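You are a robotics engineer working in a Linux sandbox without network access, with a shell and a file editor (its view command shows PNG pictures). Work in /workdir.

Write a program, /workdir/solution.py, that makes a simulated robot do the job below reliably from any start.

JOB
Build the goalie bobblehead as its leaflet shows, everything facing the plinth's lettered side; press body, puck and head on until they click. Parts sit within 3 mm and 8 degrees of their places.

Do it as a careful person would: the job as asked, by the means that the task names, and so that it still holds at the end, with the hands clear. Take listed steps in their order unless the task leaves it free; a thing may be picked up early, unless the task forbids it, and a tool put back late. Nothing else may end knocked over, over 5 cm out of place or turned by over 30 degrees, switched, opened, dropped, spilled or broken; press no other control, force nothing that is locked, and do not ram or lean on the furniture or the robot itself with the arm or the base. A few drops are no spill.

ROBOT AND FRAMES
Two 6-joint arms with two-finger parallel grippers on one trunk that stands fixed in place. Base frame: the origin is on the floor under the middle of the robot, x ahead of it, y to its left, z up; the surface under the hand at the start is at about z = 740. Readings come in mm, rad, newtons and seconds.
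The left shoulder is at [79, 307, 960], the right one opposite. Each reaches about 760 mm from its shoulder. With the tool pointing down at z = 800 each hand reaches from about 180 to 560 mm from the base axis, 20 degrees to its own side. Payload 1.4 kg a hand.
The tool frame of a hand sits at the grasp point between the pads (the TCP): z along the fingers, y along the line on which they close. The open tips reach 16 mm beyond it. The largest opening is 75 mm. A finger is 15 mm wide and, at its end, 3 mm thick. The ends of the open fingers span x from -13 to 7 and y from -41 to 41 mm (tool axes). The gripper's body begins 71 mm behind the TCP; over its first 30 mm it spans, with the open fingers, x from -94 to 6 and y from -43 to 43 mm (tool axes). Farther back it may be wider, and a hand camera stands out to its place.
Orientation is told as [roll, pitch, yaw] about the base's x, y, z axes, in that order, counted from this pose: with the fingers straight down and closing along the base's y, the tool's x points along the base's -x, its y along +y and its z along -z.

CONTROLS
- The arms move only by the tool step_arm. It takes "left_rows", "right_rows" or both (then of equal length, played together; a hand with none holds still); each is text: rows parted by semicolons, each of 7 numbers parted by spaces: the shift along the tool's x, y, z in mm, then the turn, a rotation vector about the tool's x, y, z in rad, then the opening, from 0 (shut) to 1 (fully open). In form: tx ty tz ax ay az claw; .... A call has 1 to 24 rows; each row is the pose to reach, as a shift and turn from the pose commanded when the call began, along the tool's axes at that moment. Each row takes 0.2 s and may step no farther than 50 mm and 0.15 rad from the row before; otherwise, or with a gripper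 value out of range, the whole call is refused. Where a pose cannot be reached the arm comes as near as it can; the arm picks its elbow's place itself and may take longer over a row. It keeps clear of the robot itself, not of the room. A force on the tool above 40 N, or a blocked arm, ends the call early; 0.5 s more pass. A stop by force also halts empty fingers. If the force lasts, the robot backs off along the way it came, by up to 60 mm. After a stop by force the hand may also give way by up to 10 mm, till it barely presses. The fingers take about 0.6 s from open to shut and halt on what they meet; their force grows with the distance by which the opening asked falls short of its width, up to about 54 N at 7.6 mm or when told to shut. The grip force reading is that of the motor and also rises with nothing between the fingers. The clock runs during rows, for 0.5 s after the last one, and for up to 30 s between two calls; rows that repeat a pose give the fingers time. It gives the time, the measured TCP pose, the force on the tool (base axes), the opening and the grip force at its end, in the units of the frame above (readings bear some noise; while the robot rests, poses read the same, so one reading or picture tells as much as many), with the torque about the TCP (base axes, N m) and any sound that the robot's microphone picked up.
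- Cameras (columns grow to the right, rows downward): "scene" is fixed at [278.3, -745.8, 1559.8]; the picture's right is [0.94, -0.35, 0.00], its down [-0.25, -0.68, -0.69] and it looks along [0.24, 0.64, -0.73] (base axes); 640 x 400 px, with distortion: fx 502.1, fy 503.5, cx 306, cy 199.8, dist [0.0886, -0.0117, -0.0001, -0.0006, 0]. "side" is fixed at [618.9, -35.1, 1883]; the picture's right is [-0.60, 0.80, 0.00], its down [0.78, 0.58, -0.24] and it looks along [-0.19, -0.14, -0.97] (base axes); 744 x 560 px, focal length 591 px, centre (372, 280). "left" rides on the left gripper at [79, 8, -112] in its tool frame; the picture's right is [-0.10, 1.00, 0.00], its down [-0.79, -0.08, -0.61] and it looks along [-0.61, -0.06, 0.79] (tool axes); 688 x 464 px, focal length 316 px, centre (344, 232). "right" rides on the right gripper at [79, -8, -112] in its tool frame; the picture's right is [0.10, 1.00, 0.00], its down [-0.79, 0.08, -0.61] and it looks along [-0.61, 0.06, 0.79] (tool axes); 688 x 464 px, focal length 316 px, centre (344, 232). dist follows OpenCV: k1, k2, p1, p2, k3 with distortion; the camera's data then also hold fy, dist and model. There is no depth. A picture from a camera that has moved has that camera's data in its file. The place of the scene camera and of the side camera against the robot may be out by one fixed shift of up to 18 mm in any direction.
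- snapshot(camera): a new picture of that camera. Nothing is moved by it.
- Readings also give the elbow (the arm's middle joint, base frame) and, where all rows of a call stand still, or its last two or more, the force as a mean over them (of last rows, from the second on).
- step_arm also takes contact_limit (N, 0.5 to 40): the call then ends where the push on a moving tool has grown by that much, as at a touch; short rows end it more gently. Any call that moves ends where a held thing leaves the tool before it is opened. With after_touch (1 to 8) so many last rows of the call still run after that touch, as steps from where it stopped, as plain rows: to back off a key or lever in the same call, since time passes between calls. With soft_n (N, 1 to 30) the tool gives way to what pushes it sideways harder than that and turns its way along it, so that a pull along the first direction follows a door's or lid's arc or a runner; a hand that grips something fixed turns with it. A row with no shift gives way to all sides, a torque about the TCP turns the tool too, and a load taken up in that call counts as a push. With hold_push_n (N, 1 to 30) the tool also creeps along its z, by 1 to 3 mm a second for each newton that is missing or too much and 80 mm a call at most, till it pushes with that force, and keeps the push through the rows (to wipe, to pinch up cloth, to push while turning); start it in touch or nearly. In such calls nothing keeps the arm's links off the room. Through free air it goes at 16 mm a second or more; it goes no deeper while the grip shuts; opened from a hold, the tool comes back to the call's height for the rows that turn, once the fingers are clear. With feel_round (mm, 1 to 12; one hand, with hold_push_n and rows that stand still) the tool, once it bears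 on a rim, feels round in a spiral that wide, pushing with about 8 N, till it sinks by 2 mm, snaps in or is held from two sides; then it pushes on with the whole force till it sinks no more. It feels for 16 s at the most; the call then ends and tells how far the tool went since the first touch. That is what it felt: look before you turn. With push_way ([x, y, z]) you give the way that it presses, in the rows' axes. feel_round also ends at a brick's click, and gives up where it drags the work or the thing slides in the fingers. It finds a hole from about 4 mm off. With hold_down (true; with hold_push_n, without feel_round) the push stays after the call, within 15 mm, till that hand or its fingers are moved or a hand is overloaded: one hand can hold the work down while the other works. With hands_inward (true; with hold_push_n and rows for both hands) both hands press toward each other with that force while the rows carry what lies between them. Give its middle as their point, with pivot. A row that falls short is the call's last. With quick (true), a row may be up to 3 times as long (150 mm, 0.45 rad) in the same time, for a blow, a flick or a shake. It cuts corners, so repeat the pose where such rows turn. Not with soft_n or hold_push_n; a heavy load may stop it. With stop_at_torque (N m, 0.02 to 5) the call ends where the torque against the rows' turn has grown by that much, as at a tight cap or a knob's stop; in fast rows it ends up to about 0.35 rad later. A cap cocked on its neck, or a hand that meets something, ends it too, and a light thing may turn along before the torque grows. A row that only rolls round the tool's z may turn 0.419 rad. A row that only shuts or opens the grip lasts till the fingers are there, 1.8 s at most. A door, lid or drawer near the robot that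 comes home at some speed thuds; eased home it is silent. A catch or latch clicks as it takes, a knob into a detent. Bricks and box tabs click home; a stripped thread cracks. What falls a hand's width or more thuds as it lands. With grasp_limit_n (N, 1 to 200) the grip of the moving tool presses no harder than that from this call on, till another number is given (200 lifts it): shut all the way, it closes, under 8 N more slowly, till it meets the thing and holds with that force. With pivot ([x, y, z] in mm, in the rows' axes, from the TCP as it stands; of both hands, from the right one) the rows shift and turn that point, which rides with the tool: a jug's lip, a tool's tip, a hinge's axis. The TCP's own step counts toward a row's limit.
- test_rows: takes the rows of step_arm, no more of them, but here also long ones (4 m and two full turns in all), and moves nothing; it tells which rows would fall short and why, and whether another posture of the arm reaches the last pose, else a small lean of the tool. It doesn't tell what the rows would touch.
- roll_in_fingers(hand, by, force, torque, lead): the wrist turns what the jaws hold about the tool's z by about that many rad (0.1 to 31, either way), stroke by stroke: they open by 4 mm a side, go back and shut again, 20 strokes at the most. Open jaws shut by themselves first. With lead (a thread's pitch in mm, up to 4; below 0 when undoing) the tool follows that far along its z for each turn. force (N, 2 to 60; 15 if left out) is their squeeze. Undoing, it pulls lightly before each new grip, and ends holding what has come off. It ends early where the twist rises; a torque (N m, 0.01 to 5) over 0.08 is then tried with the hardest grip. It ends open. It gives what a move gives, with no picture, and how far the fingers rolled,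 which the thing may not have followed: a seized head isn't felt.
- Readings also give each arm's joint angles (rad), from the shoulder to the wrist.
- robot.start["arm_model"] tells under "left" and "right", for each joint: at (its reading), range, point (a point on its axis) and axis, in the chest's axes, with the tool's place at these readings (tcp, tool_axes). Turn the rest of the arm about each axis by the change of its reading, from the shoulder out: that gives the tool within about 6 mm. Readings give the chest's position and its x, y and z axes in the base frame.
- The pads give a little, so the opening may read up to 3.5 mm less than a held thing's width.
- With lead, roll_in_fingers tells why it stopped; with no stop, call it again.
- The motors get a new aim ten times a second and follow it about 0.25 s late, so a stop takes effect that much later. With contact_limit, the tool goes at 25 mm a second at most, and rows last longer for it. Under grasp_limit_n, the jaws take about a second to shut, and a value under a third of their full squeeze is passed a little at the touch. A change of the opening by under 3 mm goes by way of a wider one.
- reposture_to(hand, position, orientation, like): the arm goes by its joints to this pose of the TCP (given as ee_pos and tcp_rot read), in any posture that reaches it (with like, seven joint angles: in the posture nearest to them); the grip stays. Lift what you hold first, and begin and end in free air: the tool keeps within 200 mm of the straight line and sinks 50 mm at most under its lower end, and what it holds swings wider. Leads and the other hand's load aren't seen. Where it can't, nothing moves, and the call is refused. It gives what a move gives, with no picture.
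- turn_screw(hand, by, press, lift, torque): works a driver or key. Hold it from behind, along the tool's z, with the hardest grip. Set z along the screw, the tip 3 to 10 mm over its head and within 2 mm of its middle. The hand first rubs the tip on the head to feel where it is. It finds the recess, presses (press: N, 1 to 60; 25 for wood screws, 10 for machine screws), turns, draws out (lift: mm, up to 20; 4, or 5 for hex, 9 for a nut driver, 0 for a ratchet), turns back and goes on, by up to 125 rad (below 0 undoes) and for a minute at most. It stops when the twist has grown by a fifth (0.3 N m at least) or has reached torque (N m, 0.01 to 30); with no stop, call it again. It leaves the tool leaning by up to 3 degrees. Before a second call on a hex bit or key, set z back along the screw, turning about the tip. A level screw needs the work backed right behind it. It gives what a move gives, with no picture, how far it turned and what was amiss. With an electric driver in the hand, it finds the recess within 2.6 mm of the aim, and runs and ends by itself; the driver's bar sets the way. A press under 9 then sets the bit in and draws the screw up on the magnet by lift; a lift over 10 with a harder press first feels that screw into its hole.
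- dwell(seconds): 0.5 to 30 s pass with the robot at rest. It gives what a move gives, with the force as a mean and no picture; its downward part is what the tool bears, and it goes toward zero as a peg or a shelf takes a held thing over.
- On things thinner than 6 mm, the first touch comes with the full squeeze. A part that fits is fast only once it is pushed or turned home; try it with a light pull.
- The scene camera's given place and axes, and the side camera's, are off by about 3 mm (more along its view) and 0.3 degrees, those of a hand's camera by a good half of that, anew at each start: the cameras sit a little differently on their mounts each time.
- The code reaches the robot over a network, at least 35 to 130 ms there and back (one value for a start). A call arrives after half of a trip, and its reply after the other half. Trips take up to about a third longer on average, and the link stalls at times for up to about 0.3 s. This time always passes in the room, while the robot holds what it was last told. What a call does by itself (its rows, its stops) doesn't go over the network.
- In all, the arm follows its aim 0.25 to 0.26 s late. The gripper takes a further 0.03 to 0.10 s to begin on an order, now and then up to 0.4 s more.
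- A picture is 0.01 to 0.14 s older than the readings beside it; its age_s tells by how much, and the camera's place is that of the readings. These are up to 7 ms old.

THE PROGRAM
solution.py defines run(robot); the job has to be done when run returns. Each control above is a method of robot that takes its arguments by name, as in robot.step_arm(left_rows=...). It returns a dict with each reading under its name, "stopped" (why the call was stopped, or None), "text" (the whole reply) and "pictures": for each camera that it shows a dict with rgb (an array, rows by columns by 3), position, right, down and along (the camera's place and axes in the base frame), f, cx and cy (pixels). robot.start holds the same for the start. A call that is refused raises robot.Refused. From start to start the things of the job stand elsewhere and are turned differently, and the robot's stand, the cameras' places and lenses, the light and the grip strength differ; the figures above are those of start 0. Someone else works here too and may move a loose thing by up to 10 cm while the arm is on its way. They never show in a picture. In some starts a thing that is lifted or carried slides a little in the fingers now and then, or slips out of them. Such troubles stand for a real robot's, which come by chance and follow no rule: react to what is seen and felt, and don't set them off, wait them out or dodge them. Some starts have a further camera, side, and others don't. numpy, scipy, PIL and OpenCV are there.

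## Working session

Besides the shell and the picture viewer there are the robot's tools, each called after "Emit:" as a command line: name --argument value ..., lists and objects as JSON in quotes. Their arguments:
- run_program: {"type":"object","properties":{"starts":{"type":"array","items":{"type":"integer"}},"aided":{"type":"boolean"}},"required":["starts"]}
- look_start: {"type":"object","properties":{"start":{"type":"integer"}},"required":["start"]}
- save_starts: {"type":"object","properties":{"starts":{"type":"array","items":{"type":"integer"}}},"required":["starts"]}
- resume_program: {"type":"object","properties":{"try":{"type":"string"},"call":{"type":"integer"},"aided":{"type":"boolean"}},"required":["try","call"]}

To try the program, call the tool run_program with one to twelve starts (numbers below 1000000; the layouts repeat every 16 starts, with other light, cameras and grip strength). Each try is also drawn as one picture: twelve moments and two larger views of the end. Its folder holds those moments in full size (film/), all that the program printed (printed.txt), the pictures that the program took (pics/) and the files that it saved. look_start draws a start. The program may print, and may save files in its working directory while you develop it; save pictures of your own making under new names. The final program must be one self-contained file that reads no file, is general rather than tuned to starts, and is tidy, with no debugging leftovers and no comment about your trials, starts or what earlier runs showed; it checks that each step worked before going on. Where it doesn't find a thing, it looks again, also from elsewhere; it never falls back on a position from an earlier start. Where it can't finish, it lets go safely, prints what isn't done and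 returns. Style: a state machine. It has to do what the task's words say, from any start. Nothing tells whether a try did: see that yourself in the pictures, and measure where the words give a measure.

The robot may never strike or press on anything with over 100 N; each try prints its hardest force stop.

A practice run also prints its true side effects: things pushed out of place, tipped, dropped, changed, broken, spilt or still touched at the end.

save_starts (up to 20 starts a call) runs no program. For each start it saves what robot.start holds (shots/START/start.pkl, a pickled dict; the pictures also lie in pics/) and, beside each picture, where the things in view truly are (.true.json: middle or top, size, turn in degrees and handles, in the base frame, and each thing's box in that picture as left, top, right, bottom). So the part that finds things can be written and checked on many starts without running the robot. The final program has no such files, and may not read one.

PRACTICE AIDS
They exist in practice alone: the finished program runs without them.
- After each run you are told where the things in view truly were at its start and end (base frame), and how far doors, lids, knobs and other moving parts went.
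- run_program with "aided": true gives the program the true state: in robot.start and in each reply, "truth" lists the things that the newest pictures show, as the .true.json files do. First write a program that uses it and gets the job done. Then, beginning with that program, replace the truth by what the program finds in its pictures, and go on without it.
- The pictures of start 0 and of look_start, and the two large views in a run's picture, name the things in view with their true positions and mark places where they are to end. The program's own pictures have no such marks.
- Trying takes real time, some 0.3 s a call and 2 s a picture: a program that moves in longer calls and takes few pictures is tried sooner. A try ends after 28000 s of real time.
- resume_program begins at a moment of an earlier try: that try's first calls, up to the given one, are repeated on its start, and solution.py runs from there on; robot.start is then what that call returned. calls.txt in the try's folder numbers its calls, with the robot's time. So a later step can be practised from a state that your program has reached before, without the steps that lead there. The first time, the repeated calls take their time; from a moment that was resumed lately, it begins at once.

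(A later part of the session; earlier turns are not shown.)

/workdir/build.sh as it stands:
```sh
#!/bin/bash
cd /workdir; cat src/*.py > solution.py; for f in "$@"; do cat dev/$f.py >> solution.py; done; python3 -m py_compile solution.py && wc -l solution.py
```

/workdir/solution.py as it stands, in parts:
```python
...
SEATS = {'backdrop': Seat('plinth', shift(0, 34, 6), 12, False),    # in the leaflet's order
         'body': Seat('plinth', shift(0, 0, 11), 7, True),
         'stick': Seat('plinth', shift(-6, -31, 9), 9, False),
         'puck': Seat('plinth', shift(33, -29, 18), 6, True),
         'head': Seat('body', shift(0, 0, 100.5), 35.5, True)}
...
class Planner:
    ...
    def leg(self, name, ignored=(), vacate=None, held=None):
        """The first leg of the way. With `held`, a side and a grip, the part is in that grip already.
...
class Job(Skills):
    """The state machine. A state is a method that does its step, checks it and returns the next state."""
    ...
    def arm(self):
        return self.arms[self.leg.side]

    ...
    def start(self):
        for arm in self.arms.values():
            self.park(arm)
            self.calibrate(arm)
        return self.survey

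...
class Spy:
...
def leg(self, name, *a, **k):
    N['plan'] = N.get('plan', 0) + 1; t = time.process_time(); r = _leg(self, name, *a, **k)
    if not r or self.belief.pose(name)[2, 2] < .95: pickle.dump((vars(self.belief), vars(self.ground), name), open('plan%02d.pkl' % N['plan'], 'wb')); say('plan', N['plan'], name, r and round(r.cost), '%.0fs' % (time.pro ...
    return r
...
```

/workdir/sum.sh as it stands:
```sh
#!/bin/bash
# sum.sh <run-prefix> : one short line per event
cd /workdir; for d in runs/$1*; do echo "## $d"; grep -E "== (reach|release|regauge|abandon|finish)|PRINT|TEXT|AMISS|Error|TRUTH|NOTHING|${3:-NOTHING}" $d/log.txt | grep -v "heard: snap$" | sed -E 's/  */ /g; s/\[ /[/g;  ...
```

```bash
cd /workdir && cat src/e_kin.py src/f_belief.py src/h_room.py; cat dev/lib2.py
```

```text
# ---------------------------------------------------------------- the arms' build

def beads(a, b, first, last=None):
    """A row of overlapping spheres (x, y, z, radius) whose radius runs from first to last."""
    a, b = np.r_[a, first], np.r_[b, last or first]
    spheres, t = [b], 0.0
    while t < 1:
        spheres.append(a + t * (b - a))
        t += max(1.2 * spheres[-1][3], 3.0) / np.linalg.norm(b[:3] - a[:3])
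    return np.array(spheres)


WIDEST = 75.0
FINGER = np.vstack([
    beads((5, 1.5, 14.5), (-7, 14, -58), 1.5, 13.5), beads((2, 1.5, 14.5), (-30, 14, -58), 1.5, 13.5),
    beads((-8, 2.5, 3), (-55, 14, -58), 2.5, 13.5), beads((-1, 1.5, 14.5), (-52, 7, -35), 1.5, 6),
    beads((-52, 7, -38), (-86, 10, -52), 7, 8), beads((-7, 14, -58), (-81, 14, -58), 13.5)])
PALM = np.vstack(
    [beads((x, -30, -71), (x, 30, -71), 14) for x in (-7, -25, -44, -63, -81)]
    + [beads((-45, 0, -105), (-45, 0, -175), 33), beads((-15, 0, -125), (80, 0, -125), 9),
       beads((85, -8, -122), (85, 8, -122), 17)])
UPPER_ARM, FOREARM = beads((0, 0, 140), (0, 0, 264), 52), beads((0, 0, 40), (0, 0, 252), 54)
WRIST = beads((-60, 0, 30), (-60, 0, 74), 45)


def hand_spheres(opening):
    finger = FINGER + [0, opening / 2, 0, 0]
    return np.vstack([finger, finger * [1, -1, 1, 1], PALM])


class Linkage:
    """An arm's kinematics from its foot on. Joints: azimuth, shoulder, elbow, wrist pitch, wrist yaw, roll."""
    SHOULDER, UPPER, FORE, CRANK, WRIST, OFFSET, TOOL = 20.0, 264.0, 252.24, 0.24017, 74.0, 44.0, 166.3
    AXES = (2, 1, 1, 1, 0, 2)
    LOW = np.array([-2.0, -1.0, 0.36, -1.53, -1.35, -2.05])
    HIGH = np.array([2.0, 2.05, 2.85, 1.53, 1.35, 2.05])
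    GIVE = np.array([0, 0.7, 0.8, 9.5, 20, 0]) * 1.2e-5    # under the hand's weight, per mm of its lever

    def frames(self, q):
        """The frames of the six joints and of the tool."""
        q = np.moveaxis(np.asarray(q, float), -1, 0)
        chain = [turn('z', q[0]),
                 shift(x=self.SHOULDER) @ turn('y', q[1]),
                 shift(z=self.UPPER) @ turn('y', q[2] - self.CRANK),
                 shift(z=self.FORE) @ turn('y', q[3] + self.CRANK),
                 shift(z=self.WRIST) @ turn('x', q[4]),
                 turn('z', q[5]),
                 shift(self.OFFSET, 0, self.TOOL)]
        return list(itertools.accumulate(chain, np.matmul))

    def forward(self, q):
        return self.frames(q)[-1]

    def jacobian(self, q):
        """The tool's motion, in its own axes, for a turn of each joint."""
        frames = self.frames(q)
        back = inv(frames[-1])
        return np.array([adjoint(back @ T)[:, 3 + axis] for T, axis in zip(frames, self.AXES)]).T

    def inverse(self, T):
        wrist = (T @ [-self.OFFSET, 0, -self.TOOL, 1])[..., :3]
        azimuth = np.arctan2(wrist[..., 1], wrist[..., 0])
        R = turn('z', -azimuth) @ T
        pitch = np.arctan2(R[..., 0, 2], R[..., 2, 2]) % (2 * np.pi)
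        out = np.hypot(wrist[..., 0], wrist[..., 1]) - self.SHOULDER - self.WRIST * np.sin(pitch)
        rise = wrist[..., 2] - self.WRIST * np.cos(pitch)
        cosine = (out ** 2 + rise ** 2 - self.UPPER ** 2 - self.FORE ** 2) / (2 * self.UPPER * self.FORE)
        bend = np.arccos(np.clip(cosine, -1, 1))
        shoulder = np.arctan2(out, rise) - np.arctan2(self.FORE * np.sin(bend), self.UPPER + self.FORE * np.cos(bend))
        elbow = bend + self.CRANK
        return np.stack([azimuth, shoulder, elbow, pitch - shoulder - elbow,
                         -np.arcsin(np.clip(R[..., 1, 2], -1, 1)), np.arctan2(R[..., 1, 0], R[..., 1, 1])], -1)

    def margin(self, q):
        """How far postures keep from the joints' limits; it is negative for a pose that is out of reach."""
        return np.minimum(q - self.LOW, self.HIGH - q).min(-1)

    def sag(self, q):
        frames = self.frames(q)
        middle = (frames[-1] @ [-self.OFFSET, 0, -110, 1])[..., :3]
        levers = [np.cross(middle - T[..., :3, 3], T[..., :3, axis])[..., 2] for T, axis in zip(frames, self.AXES)]
        return self.GIVE * np.stack(levers, -1)

    def spheres(self, q, hand):
        """Centres (postures x spheres x 3) and radii of spheres that fill the arm and the hand."""
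        frames = self.frames(q)
        parts = ((frames[1], UPPER_ARM), (frames[2], FOREARM), (frames[3], WRIST), (frames[6], hand))
        return (np.concatenate([apply(T, s[:, :3]) for T, s in parts], -2),
                np.concatenate([s[:, 3] for _, s in parts]))


LINKAGE = Linkage()


# ---------------------------------------------------------------- what is believed to be where

SIDES = {'left': 1, 'right': -1}
FREE = 1e4


def doubt(across, up, tilt, yaw):
    return np.array([across, across, up, tilt, tilt, yaw])


class Belief:
    """A Kalman filter over a tree of frames: foot, arm, hand and camera of each side, and the things.

    A frame's six unknowns are a small motion in its own axes; an arm's are the errors of its joints.
    The hand's frame holds what those errors do not explain, which fades as the arm moves on.
    """
    JOINT_DOUBT = np.array([0.02, 0.015, 0.015, 0.03, 0.035, 0.035])
    HAND_DOUBT = doubt(1.0, 1.0, 0.005, 0.005)

    def __init__(self, arms):
        names = [side + end for side in SIDES for end in (' foot', ' arm', '', ' camera')] + list(SHAPES)
        self.block = {name: slice(6 * i, 6 * i + 6) for i, name in enumerate(names)}
        self.P, self.total = np.zeros((6 * len(names),) * 2), np.zeros(6 * len(names))
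        self.joints, self.errors, self.parent, self.local, self.axes = {}, {}, {}, {}, {}
        for side, sign in SIDES.items():
            mount = shift(79.2, 7.8 * sign, -112.3) @ turn('z', np.pi / 2 + 0.0972 * sign) @ turn('x', -0.6592)
            self.put(side + ' foot', 'world', arms[side].foot @ turn('y', -0.012), doubt(4, 1.5, 0.012, 0))
            self.put(side + ' arm', side + ' foot', np.eye(4), self.JOINT_DOUBT)
            self.put(side, side + ' arm', np.eye(4), self.HAND_DOUBT)
            self.put(side + ' camera', side, mount, doubt(1.3, 2.2, 0.004, 0.004))
            self.joints[side], self.errors[side] = arms[side].q, np.array([0, 0.005, 0.003, 0.02, 0, 0])
            self.bend(side)

    def bend(self, side):
        q = self.joints[side] + self.errors[side]
        self.local[side + ' arm'], self.axes[side + ' arm'] = LINKAGE.forward(q), LINKAGE.jacobian(q)

    def locate(self, name):
        """A frame's pose in the world, and how it moves in its own axes with each unknown."""
        if name == 'world':
            return np.eye(4), np.zeros((6, len(self.P)))
        T, above = self.locate(self.parent[name])
        motion = adjoint(inv(self.local[name])) @ above
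        motion[:, self.block[name]] = self.axes.get(name, np.eye(6))
        return T @ self.local[name], motion

    def between(self, base, name):
        (A, a), (B, b) = self.locate(base), self.locate(name)
        return inv(A) @ B, b - adjoint(inv(B) @ A) @ a

    def pose(self, name, base='world'):
        return self.between(base, name)[0]

    def spread(self, name, base):
        motion = self.between(base, name)[1]
        return motion @ self.P @ motion.T

    def scene(self, base, names):
        return [(SHAPES[name], self.pose(name, base)) for name in names]

    def things(self):
        return [name for name in SHAPES if name in self.parent]

    def root(self, name):
        return self.root(self.parent[name]) if self.parent[name] in SHAPES else name

    def family(self, name):
        """A thing and all that sits on it."""
        return [name] + [member for other in self.things() if self.parent[other] == name for member in self.family(other)]

    def posture(self, side, hand):
        """The joint readings at which a hand truly has these poses."""
        q = LINKAGE.inverse(inv(self.local[side + ' foot']) @ hand @ inv(self.local[side]))
        return q - self.errors[side] - LINKAGE.sag(q)

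    def spheres(self, side, q, hand):
        centres, radii = LINKAGE.spheres(q + self.errors[side] + LINKAGE.sag(q), hand)
        return apply(self.local[side + ' foot'], centres), radii

    def loosen(self, name, sigma, frame=np.eye(4)):
        """Adds doubt to a frame's pose, told about another frame whose pose in its axes is given."""
        spread = adjoint(frame) * sigma
        spread[5] *= name != 'puck'    # it is round
        self.P[self.block[name], self.block[name]] += spread @ spread.T

    def put(self, name, parent, T, sigma):
        self.parent[name], self.local[name] = parent, T
        self.P[self.block[name]] = self.P[:, self.block[name]] = 0
        self.loosen(name, sigma)

    def jolt(self, name, across, yaw):
        """Adds doubt to where a loose thing is; one that does not stand on the table may also be propped up."""
        T = self.pose(name)
        propped = not standing(T)
        self.loosen(name, doubt(across, 3 * propped, 0.6 * min(yaw, 0.3) * propped, yaw), inv(T) @ shift(*self.middle(name)))

    def with_loose(self, name, T, across, yaw):
        other = self.moved()
        other.put(name, 'world', T, 0)
        other.jolt(name, across, yaw)
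        return other

    def forget(self, name):
        self.parent.pop(name, None)

    def middle(self, name):
        return apply(self.pose(name), MARKS[name])

    def attach(self, name, parent):
        change = np.eye(len(self.P))
        self.local[name], change[self.block[name]] = self.between(parent, name)
        self.parent[name], self.P = parent, change @ self.P @ change.T

    def arm_moved(self, side, joints):
        keep = np.exp(-np.abs(joints - self.joints[side]).sum() / 1.5 - 0.01)
        self.joints[side], self.local[side] = joints, twist(keep * untwist(self.local[side]))
        self.P[self.block[side]] *= keep
        self.P[:, self.block[side]] *= keep
        self.loosen(side, self.HAND_DOUBT * np.sqrt(1 - keep ** 2))
        self.bend(side)

    def moved(self, x=0.0, P=None):
        """A copy, with the unknowns changed by x."""
        other, x = copy.copy(self), x + np.zeros(len(self.P))
        other.P, other.total = (self.P if P is None else P).copy(), self.total + x
        other.parent, other.joints, other.axes = dict(self.parent), dict(self.joints), {}
        other.errors = {side: q + x[self.block[side + ' arm']] for side, q in self.errors.items()}
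        other.local = {name: T @ twist(x[self.block[name]]) for name, T in self.local.items()}
        for side in SIDES:
            other.bend(side)
        return other

    def weigh(self, A, weight, miss):
        """The most likely unknowns x and their covariance, given that A x should come to miss."""
        P = np.linalg.solve(np.eye(len(self.P)) + self.P @ (A.T * weight) @ A, self.P)
        return P @ (A.T * weight) @ miss, (P + P.T) / 2

    def told(self, name, base, T, sigma, frame=np.eye(4)):
        """The belief after learning a frame's pose against another, to sigma along the axes of `frame`."""
        now, A = self.between(base, name)
        into = adjoint(inv(frame))
        return self.moved(*self.weigh(into @ A, 1 / np.square(sigma), into @ untwist(inv(now) @ T)))

    def fitted(self, view, camera, outlines, guess, sigmas):
        """The belief after laying outlines on a picture's edges, and the share of them that lies on one."""
        x, P, share = guess.total - self.total, self.P, 0.0
        for sigma in sigmas:
            trial, rows = self.moved(x), []
            for name, edges in outlines(trial).items():
                if len(edges.uv) > 8:
                    T, motion = trial.between(camera, name)
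                    miss, merit = match(view, edges, sigma)
                    A = pixel_jacobian(view, T, edges.points, edges.normal) @ motion
                    rows.append((A, miss + A @ x, merit * 70 / max(len(miss), 40), merit))
            if not rows:
                break
            A, miss, weight, merit = map(np.concatenate, zip(*rows))
            for _ in range(4):
                x, P = self.weigh(A, weight / (1 + ((miss - A @ x) / (0.5 * sigma)) ** 2), miss)
            share = np.mean((np.abs(miss - A @ x) < 0.8) & (merit > 0.1))
        return self.moved(x, P), share


# ---------------------------------------------------------------- keeping clear of things

PARK = {side: np.array([0.6 * sign, -0.35, 1.9, 1.2, 0, 0]) for side, sign in SIDES.items()}
OTHER = {'left': 'right', 'right': 'left'}
STAND = Shape(box(GREY, (0, 0, 860), (152, 425, 32)) + rod(GREY, (-30, 0, 890), (-30, 0, 1600), 40))


def front_edge(belief, views):
    """A frame on the table's near edge, with y toward the parts: the first strong line before them."""
    plinth, angles = belief.pose('plinth'), np.linspace(-0.22, 0.22, 23)
    nearest = min(belief.pose(name, 'plinth')[1, 3] for name in belief.things())
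    offsets = np.arange(min(nearest, -100) - 70, -520, -5.0)
    lines = apply(plinth @ turn('z', angles)[:, None] @ shift(y=offsets), shift(x=np.arange(-400, 401, 16))[:, :3, 3])
    score = np.zeros((len(angles), len(offsets) - 4))
    for view, camera in views:
        uv = view.project(apply(inv(camera), lines))
        rgb, seen = np.array([sample(view.rgb, each) for each in uv]), view.shows(uv)
        seen = seen[:, :-4] & seen[:, 4:]
        step = np.log((rgb[:, :-4] + 3) / (rgb[:, 4:] + 3)).clip(-0.4, 0.4) * seen[..., None]
        straight = np.linalg.norm((step[:, :, 1:] * step[:, :, :-1]).clip(0).sum(2), axis=-1)
        score += ndimage.maximum_filter(straight * (np.abs(step.sum(2)) / (np.abs(step).sum(2) + 1e-6)).max(-1) ** 4, (3, 5))
    first = np.argmax(score.max(0) > 0.4 * score.max())
    return plinth @ turn('z', angles[score[:, first:first + 8].max(1).argmax()]) @ shift(y=offsets[first + 2])


class Ground:
    """Where the table was seen bare. What hides it elsewhere is taken for an obstacle.

    Among the parts and near the robot such an obstacle is taken to be low; farther off it may be
    the leaflet, so there it rises steeply from its edge.
    """
    CELL, CORNER, CELLS = 10.0, np.array([0.0, -1000.0, TABLE]), (110, 200, 50)

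    def __init__(self, belief, views):
        self.cells = self.CORNER + self.CELL * np.moveaxis(np.indices((*self.CELLS[:2], 1))[..., 0], 0, -1)
        bare, self.edge = np.zeros(self.CELLS[:2], bool), front_edge(belief, views)
        for view, camera in views:
            uv = view.project(apply(inv(camera), self.cells))
            bare |= view.shows(uv) & (sample(blur(view.odds[..., -1], 1.2), uv) > 0.5)
        bare = ndimage.binary_erosion(ndimage.binary_closing(bare))
        scene = belief.scene('world', belief.things())
        for shape, T in scene:
            bare |= shape.distance(apply(inv(T), self.cells)) < 45 + 0.5 * shape.high[2]
        corners = np.vstack([apply(T, shape.corners) for shape, T in scene])[:, :2]
        ring = 300 * turn('z', np.arange(16) * np.pi / 8)[:, :2, 0]
        near = np.vstack([corners] + [belief.pose(side + ' foot')[:2, 3] + ring for side in SIDES])
        self.inside = Delaunay(near).find_simplex(self.cells[..., :2]) >= 0
        slope = 2.7 * self.CELL * ndimage.distance_transform_edt(~bare & ~self.inside)
        self.height = np.where(bare, -1, np.where(self.inside, 55, np.clip(slope, 55, 280)))
        self.height[self.cells[..., 0] < 170] = -1
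        self.free = self.CELL * ndimage.distance_transform_edt(self.CELL * np.arange(self.CELLS[2]) > self.height[..., None])

    def distance(self, points):
        cells = np.moveaxis((points - self.CORNER) / self.CELL, -1, 0)
        return ndimage.map_coordinates(self.free, cells, order=1, mode='nearest')

    def room(self, spots, scene):
        """How far places on the table are from obstacles, from these things and from the edge."""
        return np.min([self.distance(spots), apply(inv(self.edge), spots)[:, 1] - 20]
                      + [shape.distance(apply(inv(T), spots)) for shape, T in scene], axis=0)

    def spots(self, scene):
        """Places on the table with room around them to set a part down."""
        spots = self.cells[::4, ::4][self.inside[::4, ::4]]
        return spots[(self.room(spots, scene) > 62) & (spots[:, 0] > 280)]


def cargo_spheres(shape, T):
    """Spheres that fill a part's bounding box."""
    counts = np.ceil((shape.high - shape.low) / 16).astype(int)
    cell = (shape.high - shape.low) / counts
    centres = apply(T, shape.low + cell * (np.array(list(np.ndindex(*counts))) + 0.5))
    return np.c_[centres, np.full(len(centres), 0.4 * np.linalg.norm(cell))]


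class Room:
    """All that one arm has to keep clear of."""
    LEVERS = np.array([500, 500, 400, 250, 200, 100])

    def __init__(self, belief, ground, side, ignored=(), parked=False):
        self.belief, self.ground, self.side = belief, ground, side
        self.scene = belief.scene('world', [name for name in belief.things() if name not in ignored])
        centres, radii = belief.spheres(OTHER[side], (PARK if parked else belief.joints)[OTHER[side]], hand_spheres(WIDEST))
        self.other = centres[radii > 12], radii[radii > 12] + 20

    def clearance(self, q, hand):
        """The least gap at each posture.

        The fingertips may come down to the table; the rest of the hand counts as bigger the farther it is from them.
        """
        hand = hand + np.c_[0 * hand[:, :3], 0.04 * np.linalg.norm(hand[:, :3], axis=1)]
        centres, radii = self.belief.spheres(self.side, q, hand)
        gaps = [centres[..., 2] - TABLE - radii + 3 * (radii < 4), STAND.distance(centres, radii)]
        gaps += [shape.distance(apply(inv(T), centres), radii) for shape, T in self.scene]
        if self.ground:
            gaps.append(self.ground.distance(centres) - radii)
        big = centres[:, radii > 12]
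        apart = (cdist(big.reshape(-1, 3), self.other[0]) - self.other[1]).min(1).reshape(len(big), -1)
        return np.minimum(np.min(gaps, axis=(0, 2)), (apart - radii[radii > 12]).min(1))

    def sight(self, hands, target):
        """How far the camera's line of sight to a point keeps from all that, for each pose of the hand."""
        eyes = (hands @ self.belief.local[self.side + ' camera'])[..., None, :3, 3]
        line = target + np.linspace(0.2, 0.9, 20)[:, None] * (eyes - target)
        gaps = [shape.distance(apply(inv(T), line)) for shape, T in self.scene]
        gaps.append((cdist(line.reshape(-1, 3), self.other[0]) - self.other[1] + 20).min(1).reshape(line.shape[:-1]))
        return np.min(gaps, axis=(0, -1))

    def route(self, start, goal, hand, laden):
        """Postures from start to goal, by way of raised ones where that keeps clearer.

        A load goes low and over the bare table, where a fall would do least harm.
        """
        ends = self.clearance(np.array([start, goal]), hand)

        def raised(q):
            T = LINKAGE.forward(q)
            inward = -unit(T[:3, 3] * [1, 1, 0])
            Q = LINKAGE.inverse(np.array([shift(*(UP * up + inward * back)) @ T
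                                          for up in (0, 25, 60, 110, 180) for back in (0, 60, 140)][1:]))
            return [q, *Q[LINKAGE.margin(Q) > 0.02], np.r_[q[0], PARK[self.side][1:]]]

        def length(a, b):
            return np.linalg.norm((b - a) * self.LEVERS)

        def cost(a, b, least):
            q = np.linspace(a, b, int(length(a, b) / 18) + 2)
            gap, hands = self.clearance(q, hand), self.belief.pose(self.side + ' foot') @ LINKAGE.forward(q)
            height = apply(hands, hand[:, :3])[..., 2].min(1) - TABLE
            risk = 8 * np.clip(1 - height / (55 if laden else 150), 0, 1)
            if laden:
                below = hands[:, :3, 3] * [1, 1, 0] + TABLE * UP
                risk += height / 40 + 4 * np.clip(1 - self.ground.room(below, self.scene) / 70, 0, 2)
            return length(a, b) * np.mean(1 + np.maximum(0, 35 - gap) ** 2 / 60 + risk) + 1e5 * max(0, least - gap.min())

        least = np.minimum(ends - 2, 8)
        firsts = [(cost(start, a, least[0]), a) for a in raised(start)]
        lasts = [(cost(b, goal, least[1]), b) for b in raised(goal)]
        best, way = 4e4, None
        for (first, a), (last, b) in sorted(itertools.product(firsts, lasts),
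                                            key=lambda pair: pair[0][0] + pair[1][0] + length(pair[0][1], pair[1][1])):
            if first + last + length(a, b) >= best:
                break
            total = first + last + cost(a, b, least.min())
            if total < best:
                best, way = total, [*np.linspace(start, a, 8)[1:], *np.linspace(a, b, 16)[1:], *np.linspace(b, goal, 8)[1:]]
        if way is None:
            raise Trouble(f'the {self.side} arm finds no clear way')
        return way
import sys,pickle,json,glob,os,time
from PIL import Image
for f in sorted(glob.glob('/workdir/src/*.py')): exec(compile(open(f).read(),f,'exec'))
np.set_printoptions(linewidth=200,suppress=True,precision=2)
_s=open('/workdir/dev/lib.py').read(); exec(_s[_s.index('def tile'):_s.index('def coarse')])
def truth_poses(things):
    W={}
    for t in things:
        for w,n,off,dy in(('bobblehead plinth','plinth',(0,0),0),('goalie body','body',(0,5.5),0),('bear head','head',(0,2),-90),('backdrop board','backdrop',(0,0),0),('goalie stick','stick',(5.5,0),0),('tiny puck','puck',(0,0),0)):
            if w in t['name']: W[n]=shift(*t['centre'][:2],t['foot_top_z'][0])@turn('z',np.radians(t['yaw']+dy))@shift(*off)
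    return W
def layout(s):
    W=truth_poses([t for f in glob.glob(f'/workdir/shots/{s}/pics/*.true.json') for t in json.load(open(f))['things']])
    W.setdefault('plinth',stand(605,-150,-np.pi/2)); W['rest']=W['backdrop']@inv(IN_REST['backdrop'].pose); return W
class Fake:
    def __init__(s,n): s.start=pickle.load(open(f'/workdir/shots/{n}/start.pkl','rb'))
def load_look(run,n):
    d=sorted(glob.glob('/workdir/runs/%s*'%run))[-1]; v,rgb,tint,side,w,names=pickle.load(open(d+'/look%03d.pkl'%n,'rb'))
    b=Belief.__new__(Belief); b.__dict__.update(v); view=View(dict(rgb=rgb,f=316.1,cx=344,cy=232),tint); view.hide_hand(b.local[side+' camera'],w); return b,view,side,names
def load_survey(run,name='survey.pkl'):
    d=sorted(glob.glob('/workdir/runs/%s*'%run))[-1]; v,S=pickle.load(open(d+'/'+name,'rb'))
    b=Belief.__new__(Belief); b.__dict__.update(v); sights=[]
    for side,q,rgb,tint in S:
        view=View(dict(rgb=rgb,f=316.1,cx=344,cy=232),tint); view.hide_hand(b.local[side+' camera'],75); sights.append(Sight(side,q,view))
    return b,sights
def cameras(b,sights):
    out=[]
    for side,q,view in sights: c=b.moved(); c.arm_moved(side,q); out.append((view,c.pose(side+' camera')))
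    return out
```

```bash
cd /workdir && cat > dev/drop.py <<'EOF'

# ---- development harness: lets parts fall on purpose, to practise the recovery
DROP_PARTS = list(SEATS); DROP_KINDS = ('lift', 'carry'); STOP_AFTER = None
DROP = dict(armed=None, done=set(), rng=None, kind={})
_getattr = Spy.__getattr__
def _ga(s, name):
    call = _getattr(s, name)
    if name != 'step_arm': return call
    def step(**k):
        key = [n for n in k if n.endswith('_rows')][0]; rows = [r.split() for r in k[key].split(';')]
        if DROP['armed'] is None or len(rows) < 7 or not s.job.holding or not key.startswith(s.job.leg.side): return call(**k)
        n = min(int(DROP['armed'] * len(rows)), 17, len(rows) - 3); DROP['armed'] = None; part = s.job.leg.part; DROP['done'].add(part)
        wide = '%.3f' % min(1, (s.job.arm.width + 14) / 75)
        rows = rows[:n] + [r[:6] + [wide] for r in (rows[n], rows[n + 1], rows[n + 1], rows[n + 1])] + [rows[n + 1][:6] + ['0']] * 3
        r = dict(call(**{key: ';'.join(map(' '.join, rows))})); r['stopped'] = 'DROPPED %s (%s)' % (part, DROP['kind'][part]); return r
    return step
Spy.__getattr__ = _ga
def _wrap(name, kind, lo, hi):
    f = getattr(Job, name)
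    def g(self):
        if DROP['rng'] is None:
            DROP['rng'] = np.random.default_rng(int(self.robot.start['pictures']['left']['rgb'].sum()))
            DROP['kind'] = {p: DROP['rng'].choice(DROP_KINDS) for p in SEATS}
        part = self.leg.part
        if part in DROP_PARTS and part not in DROP['done'] and DROP['kind'][part] == kind and self.leg.seat.depth: DROP['armed'] = DROP['rng'].uniform(lo, hi)
        try: return f(self)
        finally: DROP['armed'] = None
    g.__name__ = name; setattr(Job, name, g)
_wrap('grasp', 'lift', .4, .8); _wrap('carry', 'carry', .25, .8)
_rel = Job.release
def release(self):
    part, seated = self.leg.part, self.leg.seat.base in ('plinth', 'body'); nxt = _rel(self)
    if seated: self.troubles = 0
    return self.finish if seated and part == STOP_AFTER else nxt
Job.release = release
EOF
sed -i "s/^DROP_PARTS = .*/DROP_PARTS = ['body', 'stick', 'puck', 'head']; DROP_KINDS = ('lift', 'carry'); STOP_AFTER = None/" dev/drop.py; ./build.sh hooks drop; cp solution.py /tmp/x.py; ./build.sh >/dev/null; cp solution.py dev/solution_v1_clean.txt; ./build.sh hooks drop
```

```text
2177 solution.py
2177 solution.py
```

Emit:
run_program --starts '[2,5,10]' --aided true

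```text
start 2: the program ran to its end; ended at 891 s after 223 calls; force stops 0; side effects: none; picture: runs/026_start2/film.png
truly, at the start (base frame, mm): backdrop board middle [605.0, 37.0, 791.0], turned -14.0 degrees; goalie stick middle [505.0, 62.0, 787.0], turned -14.0 degrees; goalie body middle [559.0, 223.0, 786.0], turned 125.0 degrees; tiny puck middle [411.0, 109.0, 745.0], turned -36.0 degrees; polar bear head middle [322.0, 147.0, 772.0], turned 175.0 degrees; bobblehead plinth middle [428.0, 216.0, 752.0], turned -45.0 degrees; neck spring middle [555.0, 220.0, 855.0], turned to -0.0 degrees (shut 0.0, open 10.0); battery cover middle [255.0, 467.0, 758.0], turned -45.0 degrees; blue battery middle [182.0, 518.0, 765.0], turned -45.0 degrees; goalie bobblehead leaflet middle [596.0, 447.0, 873.0], turned -59.0 degrees; slotted rest middle [559.0, 49.0, 748.0], turned -14.0 degrees; small cherry jar middle [309.0, -429.0, 773.0], turned -135.0 degrees; thumb nut middle [138.0, 562.0, 747.0], turned -45.0 degrees
truly, at the end (base frame, mm): backdrop board middle [629.0, 75.0, 754.0], turned -15.0 degrees; goalie stick middle [507.0, 63.0, 787.0], turned -14.0 degrees; goalie body middle [559.0, 223.0, 786.0], turned 125.0 degrees; tiny puck middle [411.0, 109.0, 745.0], turned -36.0 degrees; polar bear head middle [440.0, -82.0, 772.0], turned 46.0 degrees; mini ginger ale can middle [238.0, -500.0, 784.0], turned -135.0 degrees; small cherry jar middle [309.0, -429.0, 773.0], turned -135.0 degrees; battery cover middle [255.0, 467.0, 758.0], turned -45.0 degrees; small juice box middle [302.0, -564.0, 782.0], turned -135.0 degrees; yellow button cap middle [184.0, 424.0, 749.0], turned -45.0 degrees; blue battery middle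 [182.0, 518.0, 765.0], turned -45.0 degrees; blue battery middle [136.0, 472.0, 765.0], turned -45.0 degrees; small sage tin middle [373.0, -493.0, 768.0], turned -135.0 degrees; thumb nut middle [138.0, 562.0, 747.0], turned -45.0 degrees; chilling stone box middle [394.0, -585.0, 758.0], turned -135.0 degrees; bobblehead plinth middle [428.0, 216.0, 752.0], turned -45.0 degrees
truly, parts that move: neck spring turns from 0 (shut) to 10 (open) degrees: -0 at the start, -0 to -0 on the way, -0 at the end

start 5: the program ran to its end; ended at 3220 s after 2051 calls; force stops 0; side effects: none; picture: runs/026_start5/film.png
truly, at the start (base frame, mm): backdrop board middle [409.0, -460.0, 791.0], turned -73.0 degrees; goalie stick middle [379.0, -361.0, 787.0], turned -73.0 degrees; goalie body middle [497.0, 14.0, 786.0], turned -103.0 degrees; tiny puck middle [384.0, -273.0, 745.0], turned 56.0 degrees; polar bear head middle [537.0, -275.0, 772.0], turned -30.0 degrees; neck spring middle [502.0, 13.0, 855.0], turned to -0.0 degrees (shut 0.0, open 10.0); slotted rest middle [395.0, -414.0, 748.0], turned -73.0 degrees; bobblehead plinth middle [505.0, -150.0, 752.0], turned -90.0 degrees; yellow button cap middle [480.0, 170.0, 749.0], turned -90.0 degrees; small cherry jar middle [-35.0, -522.0, 773.0], turned 180.0 degrees; battery cover middle [560.0, 150.0, 758.0], turned -90.0 degrees; blue battery middle [480.0, 238.0, 765.0], turned -90.0 degrees
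truly, at the end (base frame, mm): 
truly, parts that move: neck spring turns from 0 (shut) to 10 (open) degrees: -0 at the start, -2.9 to 0.1 on the way, -0 at the end

start 10: the program ran to its end; ended at 320 s after 155 calls; force stops 0; side effects: none; picture: runs/026_start10/film.png
truly, at the start (base frame, mm): backdrop board middle [503.0, -459.0, 791.0], turned -51.0 degrees; goalie stick middle [438.0, -379.0, 787.0], turned -51.0 degrees; goalie body middle [509.0, -36.0, 786.0], turned -20.0 degrees; tiny puck middle [371.0, -153.0, 745.0], turned 17.0 degrees; polar bear head middle [338.0, -256.0, 772.0], turned -57.0 degrees; neck spring middle [511.0, -31.0, 855.0], turned to -0.0 degrees (shut 0.0, open 10.0); yellow button cap middle [430.0, 120.0, 749.0], turned -90.0 degrees; blue battery middle [430.0, 188.0, 765.0], turned -90.0 degrees; battery cover middle [510.0, 100.0, 758.0], turned -90.0 degrees; blue battery middle [495.0, 188.0, 765.0], turned -90.0 degrees; bobblehead plinth middle [455.0, -200.0, 752.0], turned -90.0 degrees; thumb nut middle [430.0, 250.0, 747.0], turned -90.0 degrees; thumb nut middle [495.0, 250.0, 747.0], turned -90.0 degrees; slotted rest middle [473.0, -422.0, 748.0], turned -51.0 degrees
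truly, at the end (base frame, mm): backdrop board middle [489.0, -200.0, 791.0], turned -90.0 degrees; goalie stick middle [437.0, -378.0, 787.0], turned -51.0 degrees; goalie body middle [566.0, 3.0, 755.0], turned -51.0 degrees; tiny puck middle [371.0, -153.0, 745.0], turned 17.0 degrees; polar bear head middle [338.0, -256.0, 772.0], turned -57.0 degrees; goal light base middle [470.0, 437.0, 769.0], turned -90.0 degrees; slotted rest middle [472.0, -421.0, 748.0], turned -51.0 degrees; thumb nut middle [430.0, 250.0, 747.0], turned -90.0 degrees; blue battery middle [430.0, 188.0, 765.0], turned -90.0 degrees; bulb rest middle [435.0, 635.0, 749.0], turned -90.0 degrees; bobblehead plinth middle [455.0, -200.0, 752.0], turned -90.0 degrees; thumb nut middle [495.0, 250.0, 747.0], turned -90.0 degrees; blue battery middle [495.0, 188.0, 765.0], turned -90.0 degrees; lamp reflector middle [515.0, 635.0, 768.0], turned -90.0 degrees
truly, parts that move: neck spring turns from 0 (shut) to 10 (open) degrees: -0 at the start, -3 to 0.1 on the way, -3 at the end
```

```bash
cd /workdir; ./sum.sh 026_start2 150 "FAR|NEAR" | cut -c1-3000; ./sum.sh 026_start10 150 "FAR|NEAR" | cut -c1-3000;  ./sum.sh 026_start5 120  | cut -c1-3500
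```

```text
## runs/026_start2
[17] FAR 1 plinth 0.84/6 (423,224,753) y-42 d rival 0.56 (275,488,753) y-42 d 20s|[17] FAR 2 rest 0.70/1 (596,42,770) y-13 d rival 0.39 (602,220,770) y-175 d 21s|[17] FAR 3 body 0.66/6 (553,226,808) y126 d rival 0.36 (359,217,808) y121 d 20s|[17] FAR 4 puck 0.86/6 (405,110,745) y0 d rival 0.73 (288,469,745) y0 d 2s|[17] FAR 5 head 0.70/4 (313,149,773) y84 d rival 0.43 (417,169,773) y150 d 18s|[19] NEAR 6 plinth 0.83/1 (423,213,753) y-45 d 6s|[21] NEAR 7 rest 0.76/1 (597,36,770) y-13 d 6s|[24] NEAR 8 head 0.70/1 (312,147,773) y85 d 0s|[24] right head to world (440,-80 up1.0) z46 p0.40 c24|[48] right backdrop z50 p0.85 c15|[56] TRUTH backdrop [605.0, 37.0, 791.0] -14.0 -> [607.0, 43.0, 791.0] -14.0 tilt 8 [746.0, 836.0]|[63] TRUTH backdrop [603.0, 44.0, 791.0] -14.0 -> [608.0, 44.0, 793.0] -14.0 tilt 9 [746.0, 841.0]|[64] TRUTH backdrop [608.0, 44.0, 793.0] -14.0 -> [601.0, 45.0, 791.0] -14.0 tilt 8 [746.0, 836.0]|[69] TRUTH backdrop [604.0, 44.0, 791.0] -14.0 -> [609.0, 45.0, 796.0] -14.0 tilt 10 [748.0, 843.0]|[71] TRUTH backdrop [609.0, 45.0, 796.0] -14.0 -> [629.0, 75.0, 754.0] -15.0 tilt 105 [740.0, 767.0]|[71] reach: row 2 steps farther than a row can; nothing moved|[74] choose: the backdrop is not seen where it should be|[79] choose: the backdrop is not seen where it should be|[81] choose: the rest is not seen where it should be|[86] NEAR 21 rest 0.45/1 (597,27,770) y-18 d rival 0.27 (585,214,770) y-130 d 11s|[86] choose: the rest is not seen where it should be|[88] NEAR 22 rest 0.45/1 (538,-31,770) y-5 d rival 0.41 (596,29,770) y-19 d 13s|[88] choose: the rest is not seen where it should be|[103] FAR 23 rest 0.44/2 (587,310,770) y109 d rival 0.39 (601,39,770) y-15 d 30s|[106] NEAR 24 rest 0.36/1 (589,209,770) y153 d rival 0.33 (486,398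,770) y138 d 13s|[106] choose: the rest is not seen where it should be|[108] NEAR 25 rest 0.44/2 (638,262,770) y103 d rival 0.32 (594,313,770) y42 d 13s|[108] choose: the rest is not seen where it should be|[110] NEAR 26 rest 0.34/1 (555,356,770) y123 d rival 0.34 (514,417,770) y125 d 14s|[110] choose: the rest is not seen where it should be|[123] FAR 27 rest 0.46/2 (598,37,770) y-14 d rival 0.39 (439,541,770) y121 d 30s|[125] NEAR 28 rest 0.34/2 (597,38,770) y-14 d rival 0.18 (564,253,770) y-113 d 12s|[125] choose: the rest is not seen where it should be|[127] NEAR 29 rest 0.35/2 (597,26,770) y-18 d rival 0.27 (582,207,770) y-132 d 14s|[127] choose: the rest is not seen where it should be|[132] NEAR 30 rest 0.32/1 (596,38,770) y-13 d rival 0.20 (457,4,770) y-99 d 10s|[132] choose: the rest is not seen where it should be|[146] FAR 31 rest 0.50/2 (508,53,770) y166 d rival 0.35 (434,548,770) y125 d 29s|[148] NEAR 32 rest 0.41/1 (447,75,770) y166 d rival 0.36 (466,16,770) y-47 d 14s|[148] choose: the rest is not seen where it should be|[150] NEAR 33 rest 0.37/1 (504,55,770) y162 d rival 0.35 (598,38,770) y-14 d 10s|[150] choose: the rest is not seen where it should be|[152] NEAR 34 rest 0.43/1 (458,72,770) y166 d
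## runs/026_start10
[17] FAR 1 plinth 0.86/4 (485,-184,753) y-86 d rival 0.61 (394,-217,753) y-89 d 19s|[17] FAR 2 rest 0.72/2 (496,-459,770) y-51 d rival 0.41 (614,-440,770) y82 d 21s|[17] FAR 3 body 0.65/3 (502,-34,808) y-20 d rival 0.40 (321,-256,808) y45 d 21s|[17] FAR 4 puck 0.89/4 (363,-153,745) y0 d rival 0.62 (423,194,745) y0 d 2s|[17] FAR 5 head 0.74/4 (330,-257,773) y-147 d rival 0.49 (410,-163,773) y67 d 17s|[19] NEAR 6 plinth 0.72/1 (444,-201,753) y-90 d 6s|[21] NEAR 7 rest 0.71/1 (492,-459,770) y-51 d 5s|[21] right backdrop z52 p0.40 c12|[65] NEAR 19 body 0.67/1 (499,-36,808) y-20 d 1s|[65] right body z70 p0.55 c12|[79] grasp: the right arm was stopped: DROPPED body (lift)|[79] == abandon t=188/121 w=30.9|[82] set_down: the right hand is held up|[82] == abandon t=192/121 w=30.9|[85] set_down: the right hand is held up|[85] == abandon t=198/121 w=30.9|[88] set_down: the right hand is held up|[88] == abandon t=203/122 w=30.9|[91] set_down: the right hand is held up|[91] == abandon t=208/122 w=30.9|[94] set_down: the right hand is held up|[94] == abandon t=212/122 w=30.9|[97] set_down: the right hand is held up|[97] == abandon t=218/122 w=30.9|[100] set_down: the right hand is held up|[100] == abandon t=223/122 w=30.9|[103] set_down: the right hand is held up|[103] == abandon t=228/123 w=30.9|[106] set_down: the right hand is held up|[106] == abandon t=233/123 w=30.9|[109] set_down: the right hand is held up|[109] == abandon t=238/123 w=30.9|[112] set_down: the right hand is held up|[112] == abandon t=243/123 w=30.9|[115] set_down: the right hand is held up|[115] == abandon t=248/123 w=30.9|[118] set_down: the right hand is held up|[118] == abandon t=253/123 w=30.9|[121] set_down: the right hand is held up|[121] == abandon t=258/124 w=30.9|[124] set_down: the right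 hand is held up|[124] == abandon t=263/124 w=30.9|[127] set_down: the right hand is held up|[127] == abandon t=268/124 w=30.9|[130] set_down: the right hand is held up|[130] == abandon t=273/124 w=30.9|[133] set_down: the right hand is held up|[133] == abandon t=278/124 w=30.9|[136] set_down: the right hand is held up|[136] == abandon t=283/125 w=30.9|[139] set_down: the right hand is held up|[139] == abandon t=288/125 w=30.9|[142] set_down: the right hand is held up|[142] == abandon t=293/125 w=30.9|[145] set_down: the right hand is held up|[145] == abandon t=298/125 w=30.9|[148] set_down: the right hand is held up|[148] == abandon t=303/125 w=30.9|[151] set_down: the right hand is held up|[151] == abandon t=308/126 w=30.9|[151] set_down: the right hand cannot reach its goal|[151] == abandon t=308/126 w=30.9|[151] set_down: the right hand cannot reach its goal|[151] == finish t=308/126 w=30.9 backdrop 0.9mm 0.7d body not done stick not done puck not done head not done|
## runs/026_start5
[22] right backdrop z52 p0.40 c12|[64] right body z70 p0.55 c12|[81] grasp: the right arm was stopped: DROPPED body (lift)|[100] left body to world (360,160 up1.0) z72 p-0.50 c28|[129] right body z70 p0.55 c12|[166] right stick z81 p0.40 c17|[178] grasp: the right arm was stopped: DROPPED stick (lift)|[198] right puck to world (400,-120 up1.0) z21 p0.25 c42|[219] right stick z75 p1.35 c49|[230] TRUTH stick [334.0, -301.0, 742.0] -61.0 -> [328.0, -297.0, 743.0] -62.0 tilt 91 [740.0, 745.0]|[270] stick misses [[-1.1, 0.8, 0.1]]|[278] right puck z20 p0.70 c26|[293] carry: the right arm was stopped: DROPPED puck (carry)|[311] right puck z20 p0.70 c24|[381] insert: the puck does not go into its seat|[382] == regauge t=841/486 w=16.7|[443] insert: the puck does not go into its seat|[444] ==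 regauge t=929/514 w=16.6|[459] align: the puck is not seen where it should be|[460] == regauge t=957/520 w=16.6|[530] insert: the puck does not go into its seat|[531] == regauge t=1062/548 w=16.6|[588] insert: the puck does not go into its seat|[589] == regauge t=1150/576 w=16.5|[671] insert: the puck does not go into its seat|[672] == abandon t=1260/612 w=16.4|[679] puck misses [[0.2, 0.3, -0.3], [0.3, -0.9, -0.4], [0.2, 1.8, -0.3], [-0.8, 0.9, -0.3], [0.8, -1.8, -0.4], [-0.6, -|[683] right puck z20 p0.70 c26|[755] insert: the puck does not go into its seat|[756] == regauge t=1393/642 w=16.5|[835] insert: the puck does not go into its seat|[836] == regauge t=1506/673 w=16.4|[914] insert: the puck does not go into its seat|[915] == regauge t=1608/705 w=16.4|[982] insert: the puck does not go into its seat|[983] == regauge t=1714/736 w=16.4|[1048] insert: the puck does not go into its seat|[1049] == regauge t=1812/769 w=16.4|[1133] insert: the puck does not go into its seat|[1134] == abandon t=1922/802 w=16.4|[1141] puck misses [[0.3, 0.9, -0.6], [-0.0, -0.2, -1.0], [-0.1, -1.1, -1.0], [0.3, 2.5, -1.0], [-1.0, 1.4, -0.8], [1.0,|[1145] right puck z20 p0.70 c26|[1235] insert: the puck does not go into its seat|[1236] == regauge t=2072/835 w=16.8|[1308] insert: the puck does not go into its seat|[1309] == regauge t=2174/864 w=16.2|[1393] insert: the puck does not go into its seat|[1394] == regauge t=2281/897 w=15.6|[1458] insert: the puck does not go into its seat|[1459] == regauge t=2381/924 w=15.7|[1524] insert: the puck does not go into its seat|[1525] == regauge t=2479/955 w=15.6|[1608] insert: the puck does not go into its seat|[1609] == abandon t=2588/990 w=15.6|[1616] puck misses [[0.4, 1.0, -0.7], [0.5, 0.6, -0.6], [-0.2, 0.2, -0.7], [0.4, -0.7, -0.7], [-1.0, 0.6, 0.8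], [2.6, 0.|[1620] right puck z20 p0.70 c27|[1697] insert: the puck does not go into its seat|[1698] == regauge t=2724/1023 w=15.8|[1812] insert: the puck does not go into its seat|[1813] == regauge t=2880/1055 w=16.0|[1896] TEXT heard: pop|[1922] insert: the puck does not go into its seat|[1923] == regauge t=3016/1090 w=15.8|[1984] insert: the puck does not go into its seat|[1985] == regauge t=3116/1119 w=15.7|[2040] insert: the puck does not go into its seat|[2041] == abandon t=3201/1146 w=15.7|[2047] puck misses [[-0.0, 0.2, -0.1], [0.2, -1.8, -0.2], [-0.3, 1.1, -0.1], [-0.9, -0.8, -0.1], [0.9, 0.1, -0.2], [0.8,|[2049] == finish t=3213/1146  backdrop 0.8mm 0.6d body 0.4mm 0.5d stick 1.4mm 0.1d puck not done head not done|[2051] not done: a part has popped loose and has not clicked again|
```

```bash
cd /workdir && sed -n '/\[278\] == reach/,/\[345\]/p' runs/026_start5/log.txt | sed 's/  */ /g' | grep -v press | cut -c1-150 | head -40
```

```text
[278] == reach t=660/435 right puck to plinth z20 p0.70 c26
[281] look 75 r puck 0.82 [ 1. 0.9 -0.4 -0.1 -0. -0. ]
[283] look 76 r puck 0.83 [-0.1 0.1 -0. -0.1 -0. -0. ]
[287] look 77 r puck 0.84 [ 0.1 -0.3 0.3 -0. -0. 0. ]
[288] shut 16.4
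[290] look 78 r puck 0.85 [-0.1 0.1 -0. -0.2 0.2 -0. ]
[293] PRINT carry: the right arm was stopped: DROPPED puck (carry)
[293] == recover t=683/437 w=0.0
[295] == choose t=687/437 w=32.1
[295] == survey t=687/437 
[309] FAR 79 puck 0.87/2 (444,-210,745) y0 d rival 0.80 (431,-211,764) y-92 d 11s
[309] == choose t=711/451 
[311] NEAR 80 puck 0.88/2 (442,-208,745) y0 d rival 0.85 (442,-209,746) y-14 d[-0.01 1. -0.08] 4s
[311] == reach t=729/457 right puck to plinth z20 p0.70 c24
[314] look 81 r puck 0.82 [-0.2 0.9 -0.5 -0. -0. 0. ]
[316] look 82 r puck 0.84 [-0. 0.5 0.4 -0. 0. 0. ]
[320] look 83 r puck 0.79 [-0.1 -0.2 -0.3 0. 0. -0. ]
[321] shut 16.7
[323] look 84 r puck 0.65 [-2.2 0.1 0.2 -0.2 1.7 -0. ]
[325] look 85 r plinth 0.72 [-0.2 -1.4 0.7 -0. -0. 0.2] puck 0.67 [ 0.1 0.1 -0.1 -0.1 -0.7 0. ]
[327] look 86 r puck 0.67 [ 0. -0. 0. -0.1 0.1 -0. ] plinth 0.72 [ 0.2 -0.5 0.1 -0. -0. 0. ]
[330] look 87 r puck 0.57 [-0. -0.2 0.1 -0.2 0. -0. ] plinth 0.70 [ 0.2 -0.2 -0. -0. -0. 0. ]
[332] lower [ 0.2 0.3 -0.5 -1. 0.6 1.6] w=16.7
[335] look 88 r puck 0.58 [-0. -0.2 0. -0.2 0. -0. ] plinth 0.71 [ 0.2 -0.6 -1.4 -0.1 -0.1 -0. ]
[337] look 89 r puck 0.61 [-0. -0.1 0. -0.1 0. -0. ] plinth 0.71 [-0.2 -0.3 -0.1 -0. -0. 0. ]
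[341] look 90 r puck 0.61 [-0. 0. -0. -0. -0. 0.] plinth 0.71 [-0.9 0.3 1.6 0. 0.1 0.1]
[344] look 91 r puck 0.57 [ 0. -0.1 0. -0. -0. -0. ] plinth 0.69 [ 0.1 -0.2 -0.1 0. -0. 0. ]
[347] lower [ 0.3 -0.9 -0.6 -1.1 0.6 0.1] w=16.7
[349] look 92 r puck 0.58 [-0. -0. 0. -0.1 -0. -0. ] plinth 0.70 [ 0.5 -0. -0.6 0. -0.1 -0. ]
[351] look 93 r puck 0.56 [-0. -0.1 0. -0.1 0. -0. ] plinth 0.70 [ 0.2 -0.5 -0.7 -0.1 -0. 0. ]
[355] look 94 r puck 0.54 [ 0. 0. -0. -0. -0. 0.] plinth 0.72 [-0.2 0.6 1.3 0. 0. 0. ]
[358] look 95 r puck 0.53 [-0. 0. -0. -0. 0. 0.] plinth 0.69 [-0.2 -0.2 0.4 0. -0. 0. ]
[362] lower [ 0.2 1.8 -1.1 -0.7 1.3 -0.8] w=16.7
[364] look 96 r puck 0.59 [ 0. -0.1 0. -0. 0. -0. ] plinth 0.71 [ 0.7 -0.5 -1.8 -0.1 -0.1 -0. ]
[366] look 97 r puck 0.60 [ 0. -0.1 0. -0. 0. -0. ] plinth 0.70 [-0. -0.1 0.1 -0. -0. 0. ]
[370] look 98 r puck 0.66 [ 0. -0. -0. -0. -0. 0.] plinth 0.72 [-0.5 0.5 1.6 0.1 0.1 0.1]
[373] look 99 r puck 0.59 [ 0. -0.1 0. -0. 0. -0. ] plinth 0.70 [ 0. -0.1 -0.2 0. -0. 0. ]
[376] lower [-0.8 0.9 -0.6 -0.7 1.5 -1.2] w=16.7
[378] look 100 r puck 0.58 [-0. -0. 0. -0. -0. -0.] plinth 0.72 [ 0.6 -0.2 -0.6 0. -0.1 -0. ]
[380] look 101 r puck 0.57 [-0. -0. 0. -0. -0. -0.] plinth 0.69 [ 0.1 -0.5 -0.6 -0.1 -0. 0. ]
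```

```bash
cd /workdir && sed -n '/\[48\] == reach/,/\[75\]/p' runs/026_start2/log.txt | sed 's/  */ /g' | cut -c1-170 | head -30; sed -n '/\[65\] == reach/,/\[86\]/p' runs/026_start10/log.txt | sed 's/  */ /g' | cut -c1-170 | head -30
```

```text
[48] == reach t=132/103 right backdrop to plinth z50 p0.85 c15
[50] look 15 r rest 0.71 [ 0. -1.1 2.1 0. 0. 0. ] backdrop 0.86 [ 0. -0. 0. 0. -0. -0.]
[52] look 16 r rest 0.68 [ 0.1 0.2 0.4 -0. -0. -0.1] backdrop 0.86 [ 0. -0. 0. 0. -0. -0.]
[55] steer 3 [ 2.8 3.1 4.1 -0.1 0.4 0.5] -> [-0.9 -0. -0.5 1. 0.7 -0. ] 0.8
[56] TRUTH backdrop [605.0, 37.0, 791.0] -14.0 -> [607.0, 43.0, 791.0] -14.0 tilt 8 [746.0, 836.0]
[63] TRUTH backdrop [603.0, 44.0, 791.0] -14.0 -> [608.0, 44.0, 793.0] -14.0 tilt 9 [746.0, 841.0]
[64] TRUTH backdrop [608.0, 44.0, 793.0] -14.0 -> [601.0, 45.0, 791.0] -14.0 tilt 8 [746.0, 836.0]
[69] TRUTH backdrop [604.0, 44.0, 791.0] -14.0 -> [609.0, 45.0, 796.0] -14.0 tilt 10 [748.0, 843.0]
[69] steer 10 [-0.4 2.8 1.9 -0.2 -0.2 -0.2] -> [ 3.4 3. 1. -0.6 1.5 0.2] 5.9
[70] look 17 r rest 0.57 [-1.4 2.5 0.6 -0. 0.2 0.6] backdrop 0.71 [-0.1 -0.2 2.2 -5.7 4.5 -0.6]
[71] TRUTH backdrop [609.0, 45.0, 796.0] -14.0 -> [629.0, 75.0, 754.0] -15.0 tilt 105 [740.0, 767.0]
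[71] PRINT reach: row 2 steps farther than a row can; nothing moved
[71] == recover t=172/110 w=74.8
[72] == choose t=175/110 w=74.8
[74] look 18 r rest 0.45 [ 2.8 -0.7 -0.7 -0.1 -0.1 -0.8] backdrop 0.35 [ 0.2 -0.8 -2.6 11.6 -3.5 0.9]
[74] PRINT choose: the backdrop is not seen where it should be
[74] == recover t=178/113 
[74] == choose t=178/113 
[79] look 19 l rest 0.42 [ 0.8 -2.3 1.4 -0.2 0.3 0.3] backdrop 0.23 [ 0. 0.1 -0. 0.1 -0. 0. ]
[79] PRINT choose: the backdrop is not seen where it should be
[79] == recover t=194/115 
[79] == choose t=194/115 
[81] look 20 l rest 0.33 [ 0.7 -0.5 0.9 0.1 -0.1 -0.3]
[81] PRINT choose: the rest is not seen where it should be
[81] == recover t=201/116 
[81] == choose t=201/116 
[86] NEAR 21 rest 0.45/1 (597,27,770) y-18 d rival 0.27 (585,214,770) y-130 d 11s
[86] PRINT choose: the rest is not seen where it should be
[86] == recover t=216/128 
[86] == choose t=216/128 
[65] == reach t=164/118 right body to plinth z70 p0.55 c12
[67] look 20 r body 0.64 [-0.2 0.2 0.2 -0. -0. -0.1]
[69] look 21 r body 0.61 [-0.2 0.1 0.2 -0. -0. -0. ]
[75] look 22 r body 0.62 [ 0.2 0.1 0.4 -0. -0.1 -0.1]
[76] shut 58.3
[79] PRINT grasp: the right arm was stopped: DROPPED body (lift)
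[79] == recover t=188/121 w=30.9
[79] == abandon t=188/121 w=30.9
[79] == set_down t=188/121 right body to world (521,-36 up1.0) z70 p0.55 c12
[82] PRINT set_down: the right hand is held up
[82] == recover t=192/121 w=30.9
[82] == abandon t=192/121 w=30.9
[82] == set_down t=192/121 right body to world (523,-34 up1.0) z70 p0.55 c12
[85] PRINT set_down: the right hand is held up
[85] == recover t=198/121 w=30.9
[85] == abandon t=198/121 w=30.9
[85] == set_down t=198/121 right body to world (524,-32 up1.0) z70 p0.55 c12
[88] PRINT set_down: the right hand is held up
[88] == recover t=203/122 w=30.9
[88] == abandon t=203/122 w=30.9
[88] == set_down t=203/122 right body to world (525,-30 up1.0) z70 p0.55 c12
[91] PRINT set_down: the right hand is held up
[91] == recover t=208/122 w=30.9
[91] == abandon t=208/122 w=30.9
[91] == set_down t=208/122 right body to world (526,-27 up1.0) z70 p0.55 c12
[94] PRINT set_down: the right hand is held up
[94] == recover t=212/122 w=30.9
[94] == abandon t=212/122 w=30.9
[94] == set_down t=212/122 right body to world (527,16 up1.0) z70 p0.55 c12
[97] PRINT set_down: the right hand is held up
```

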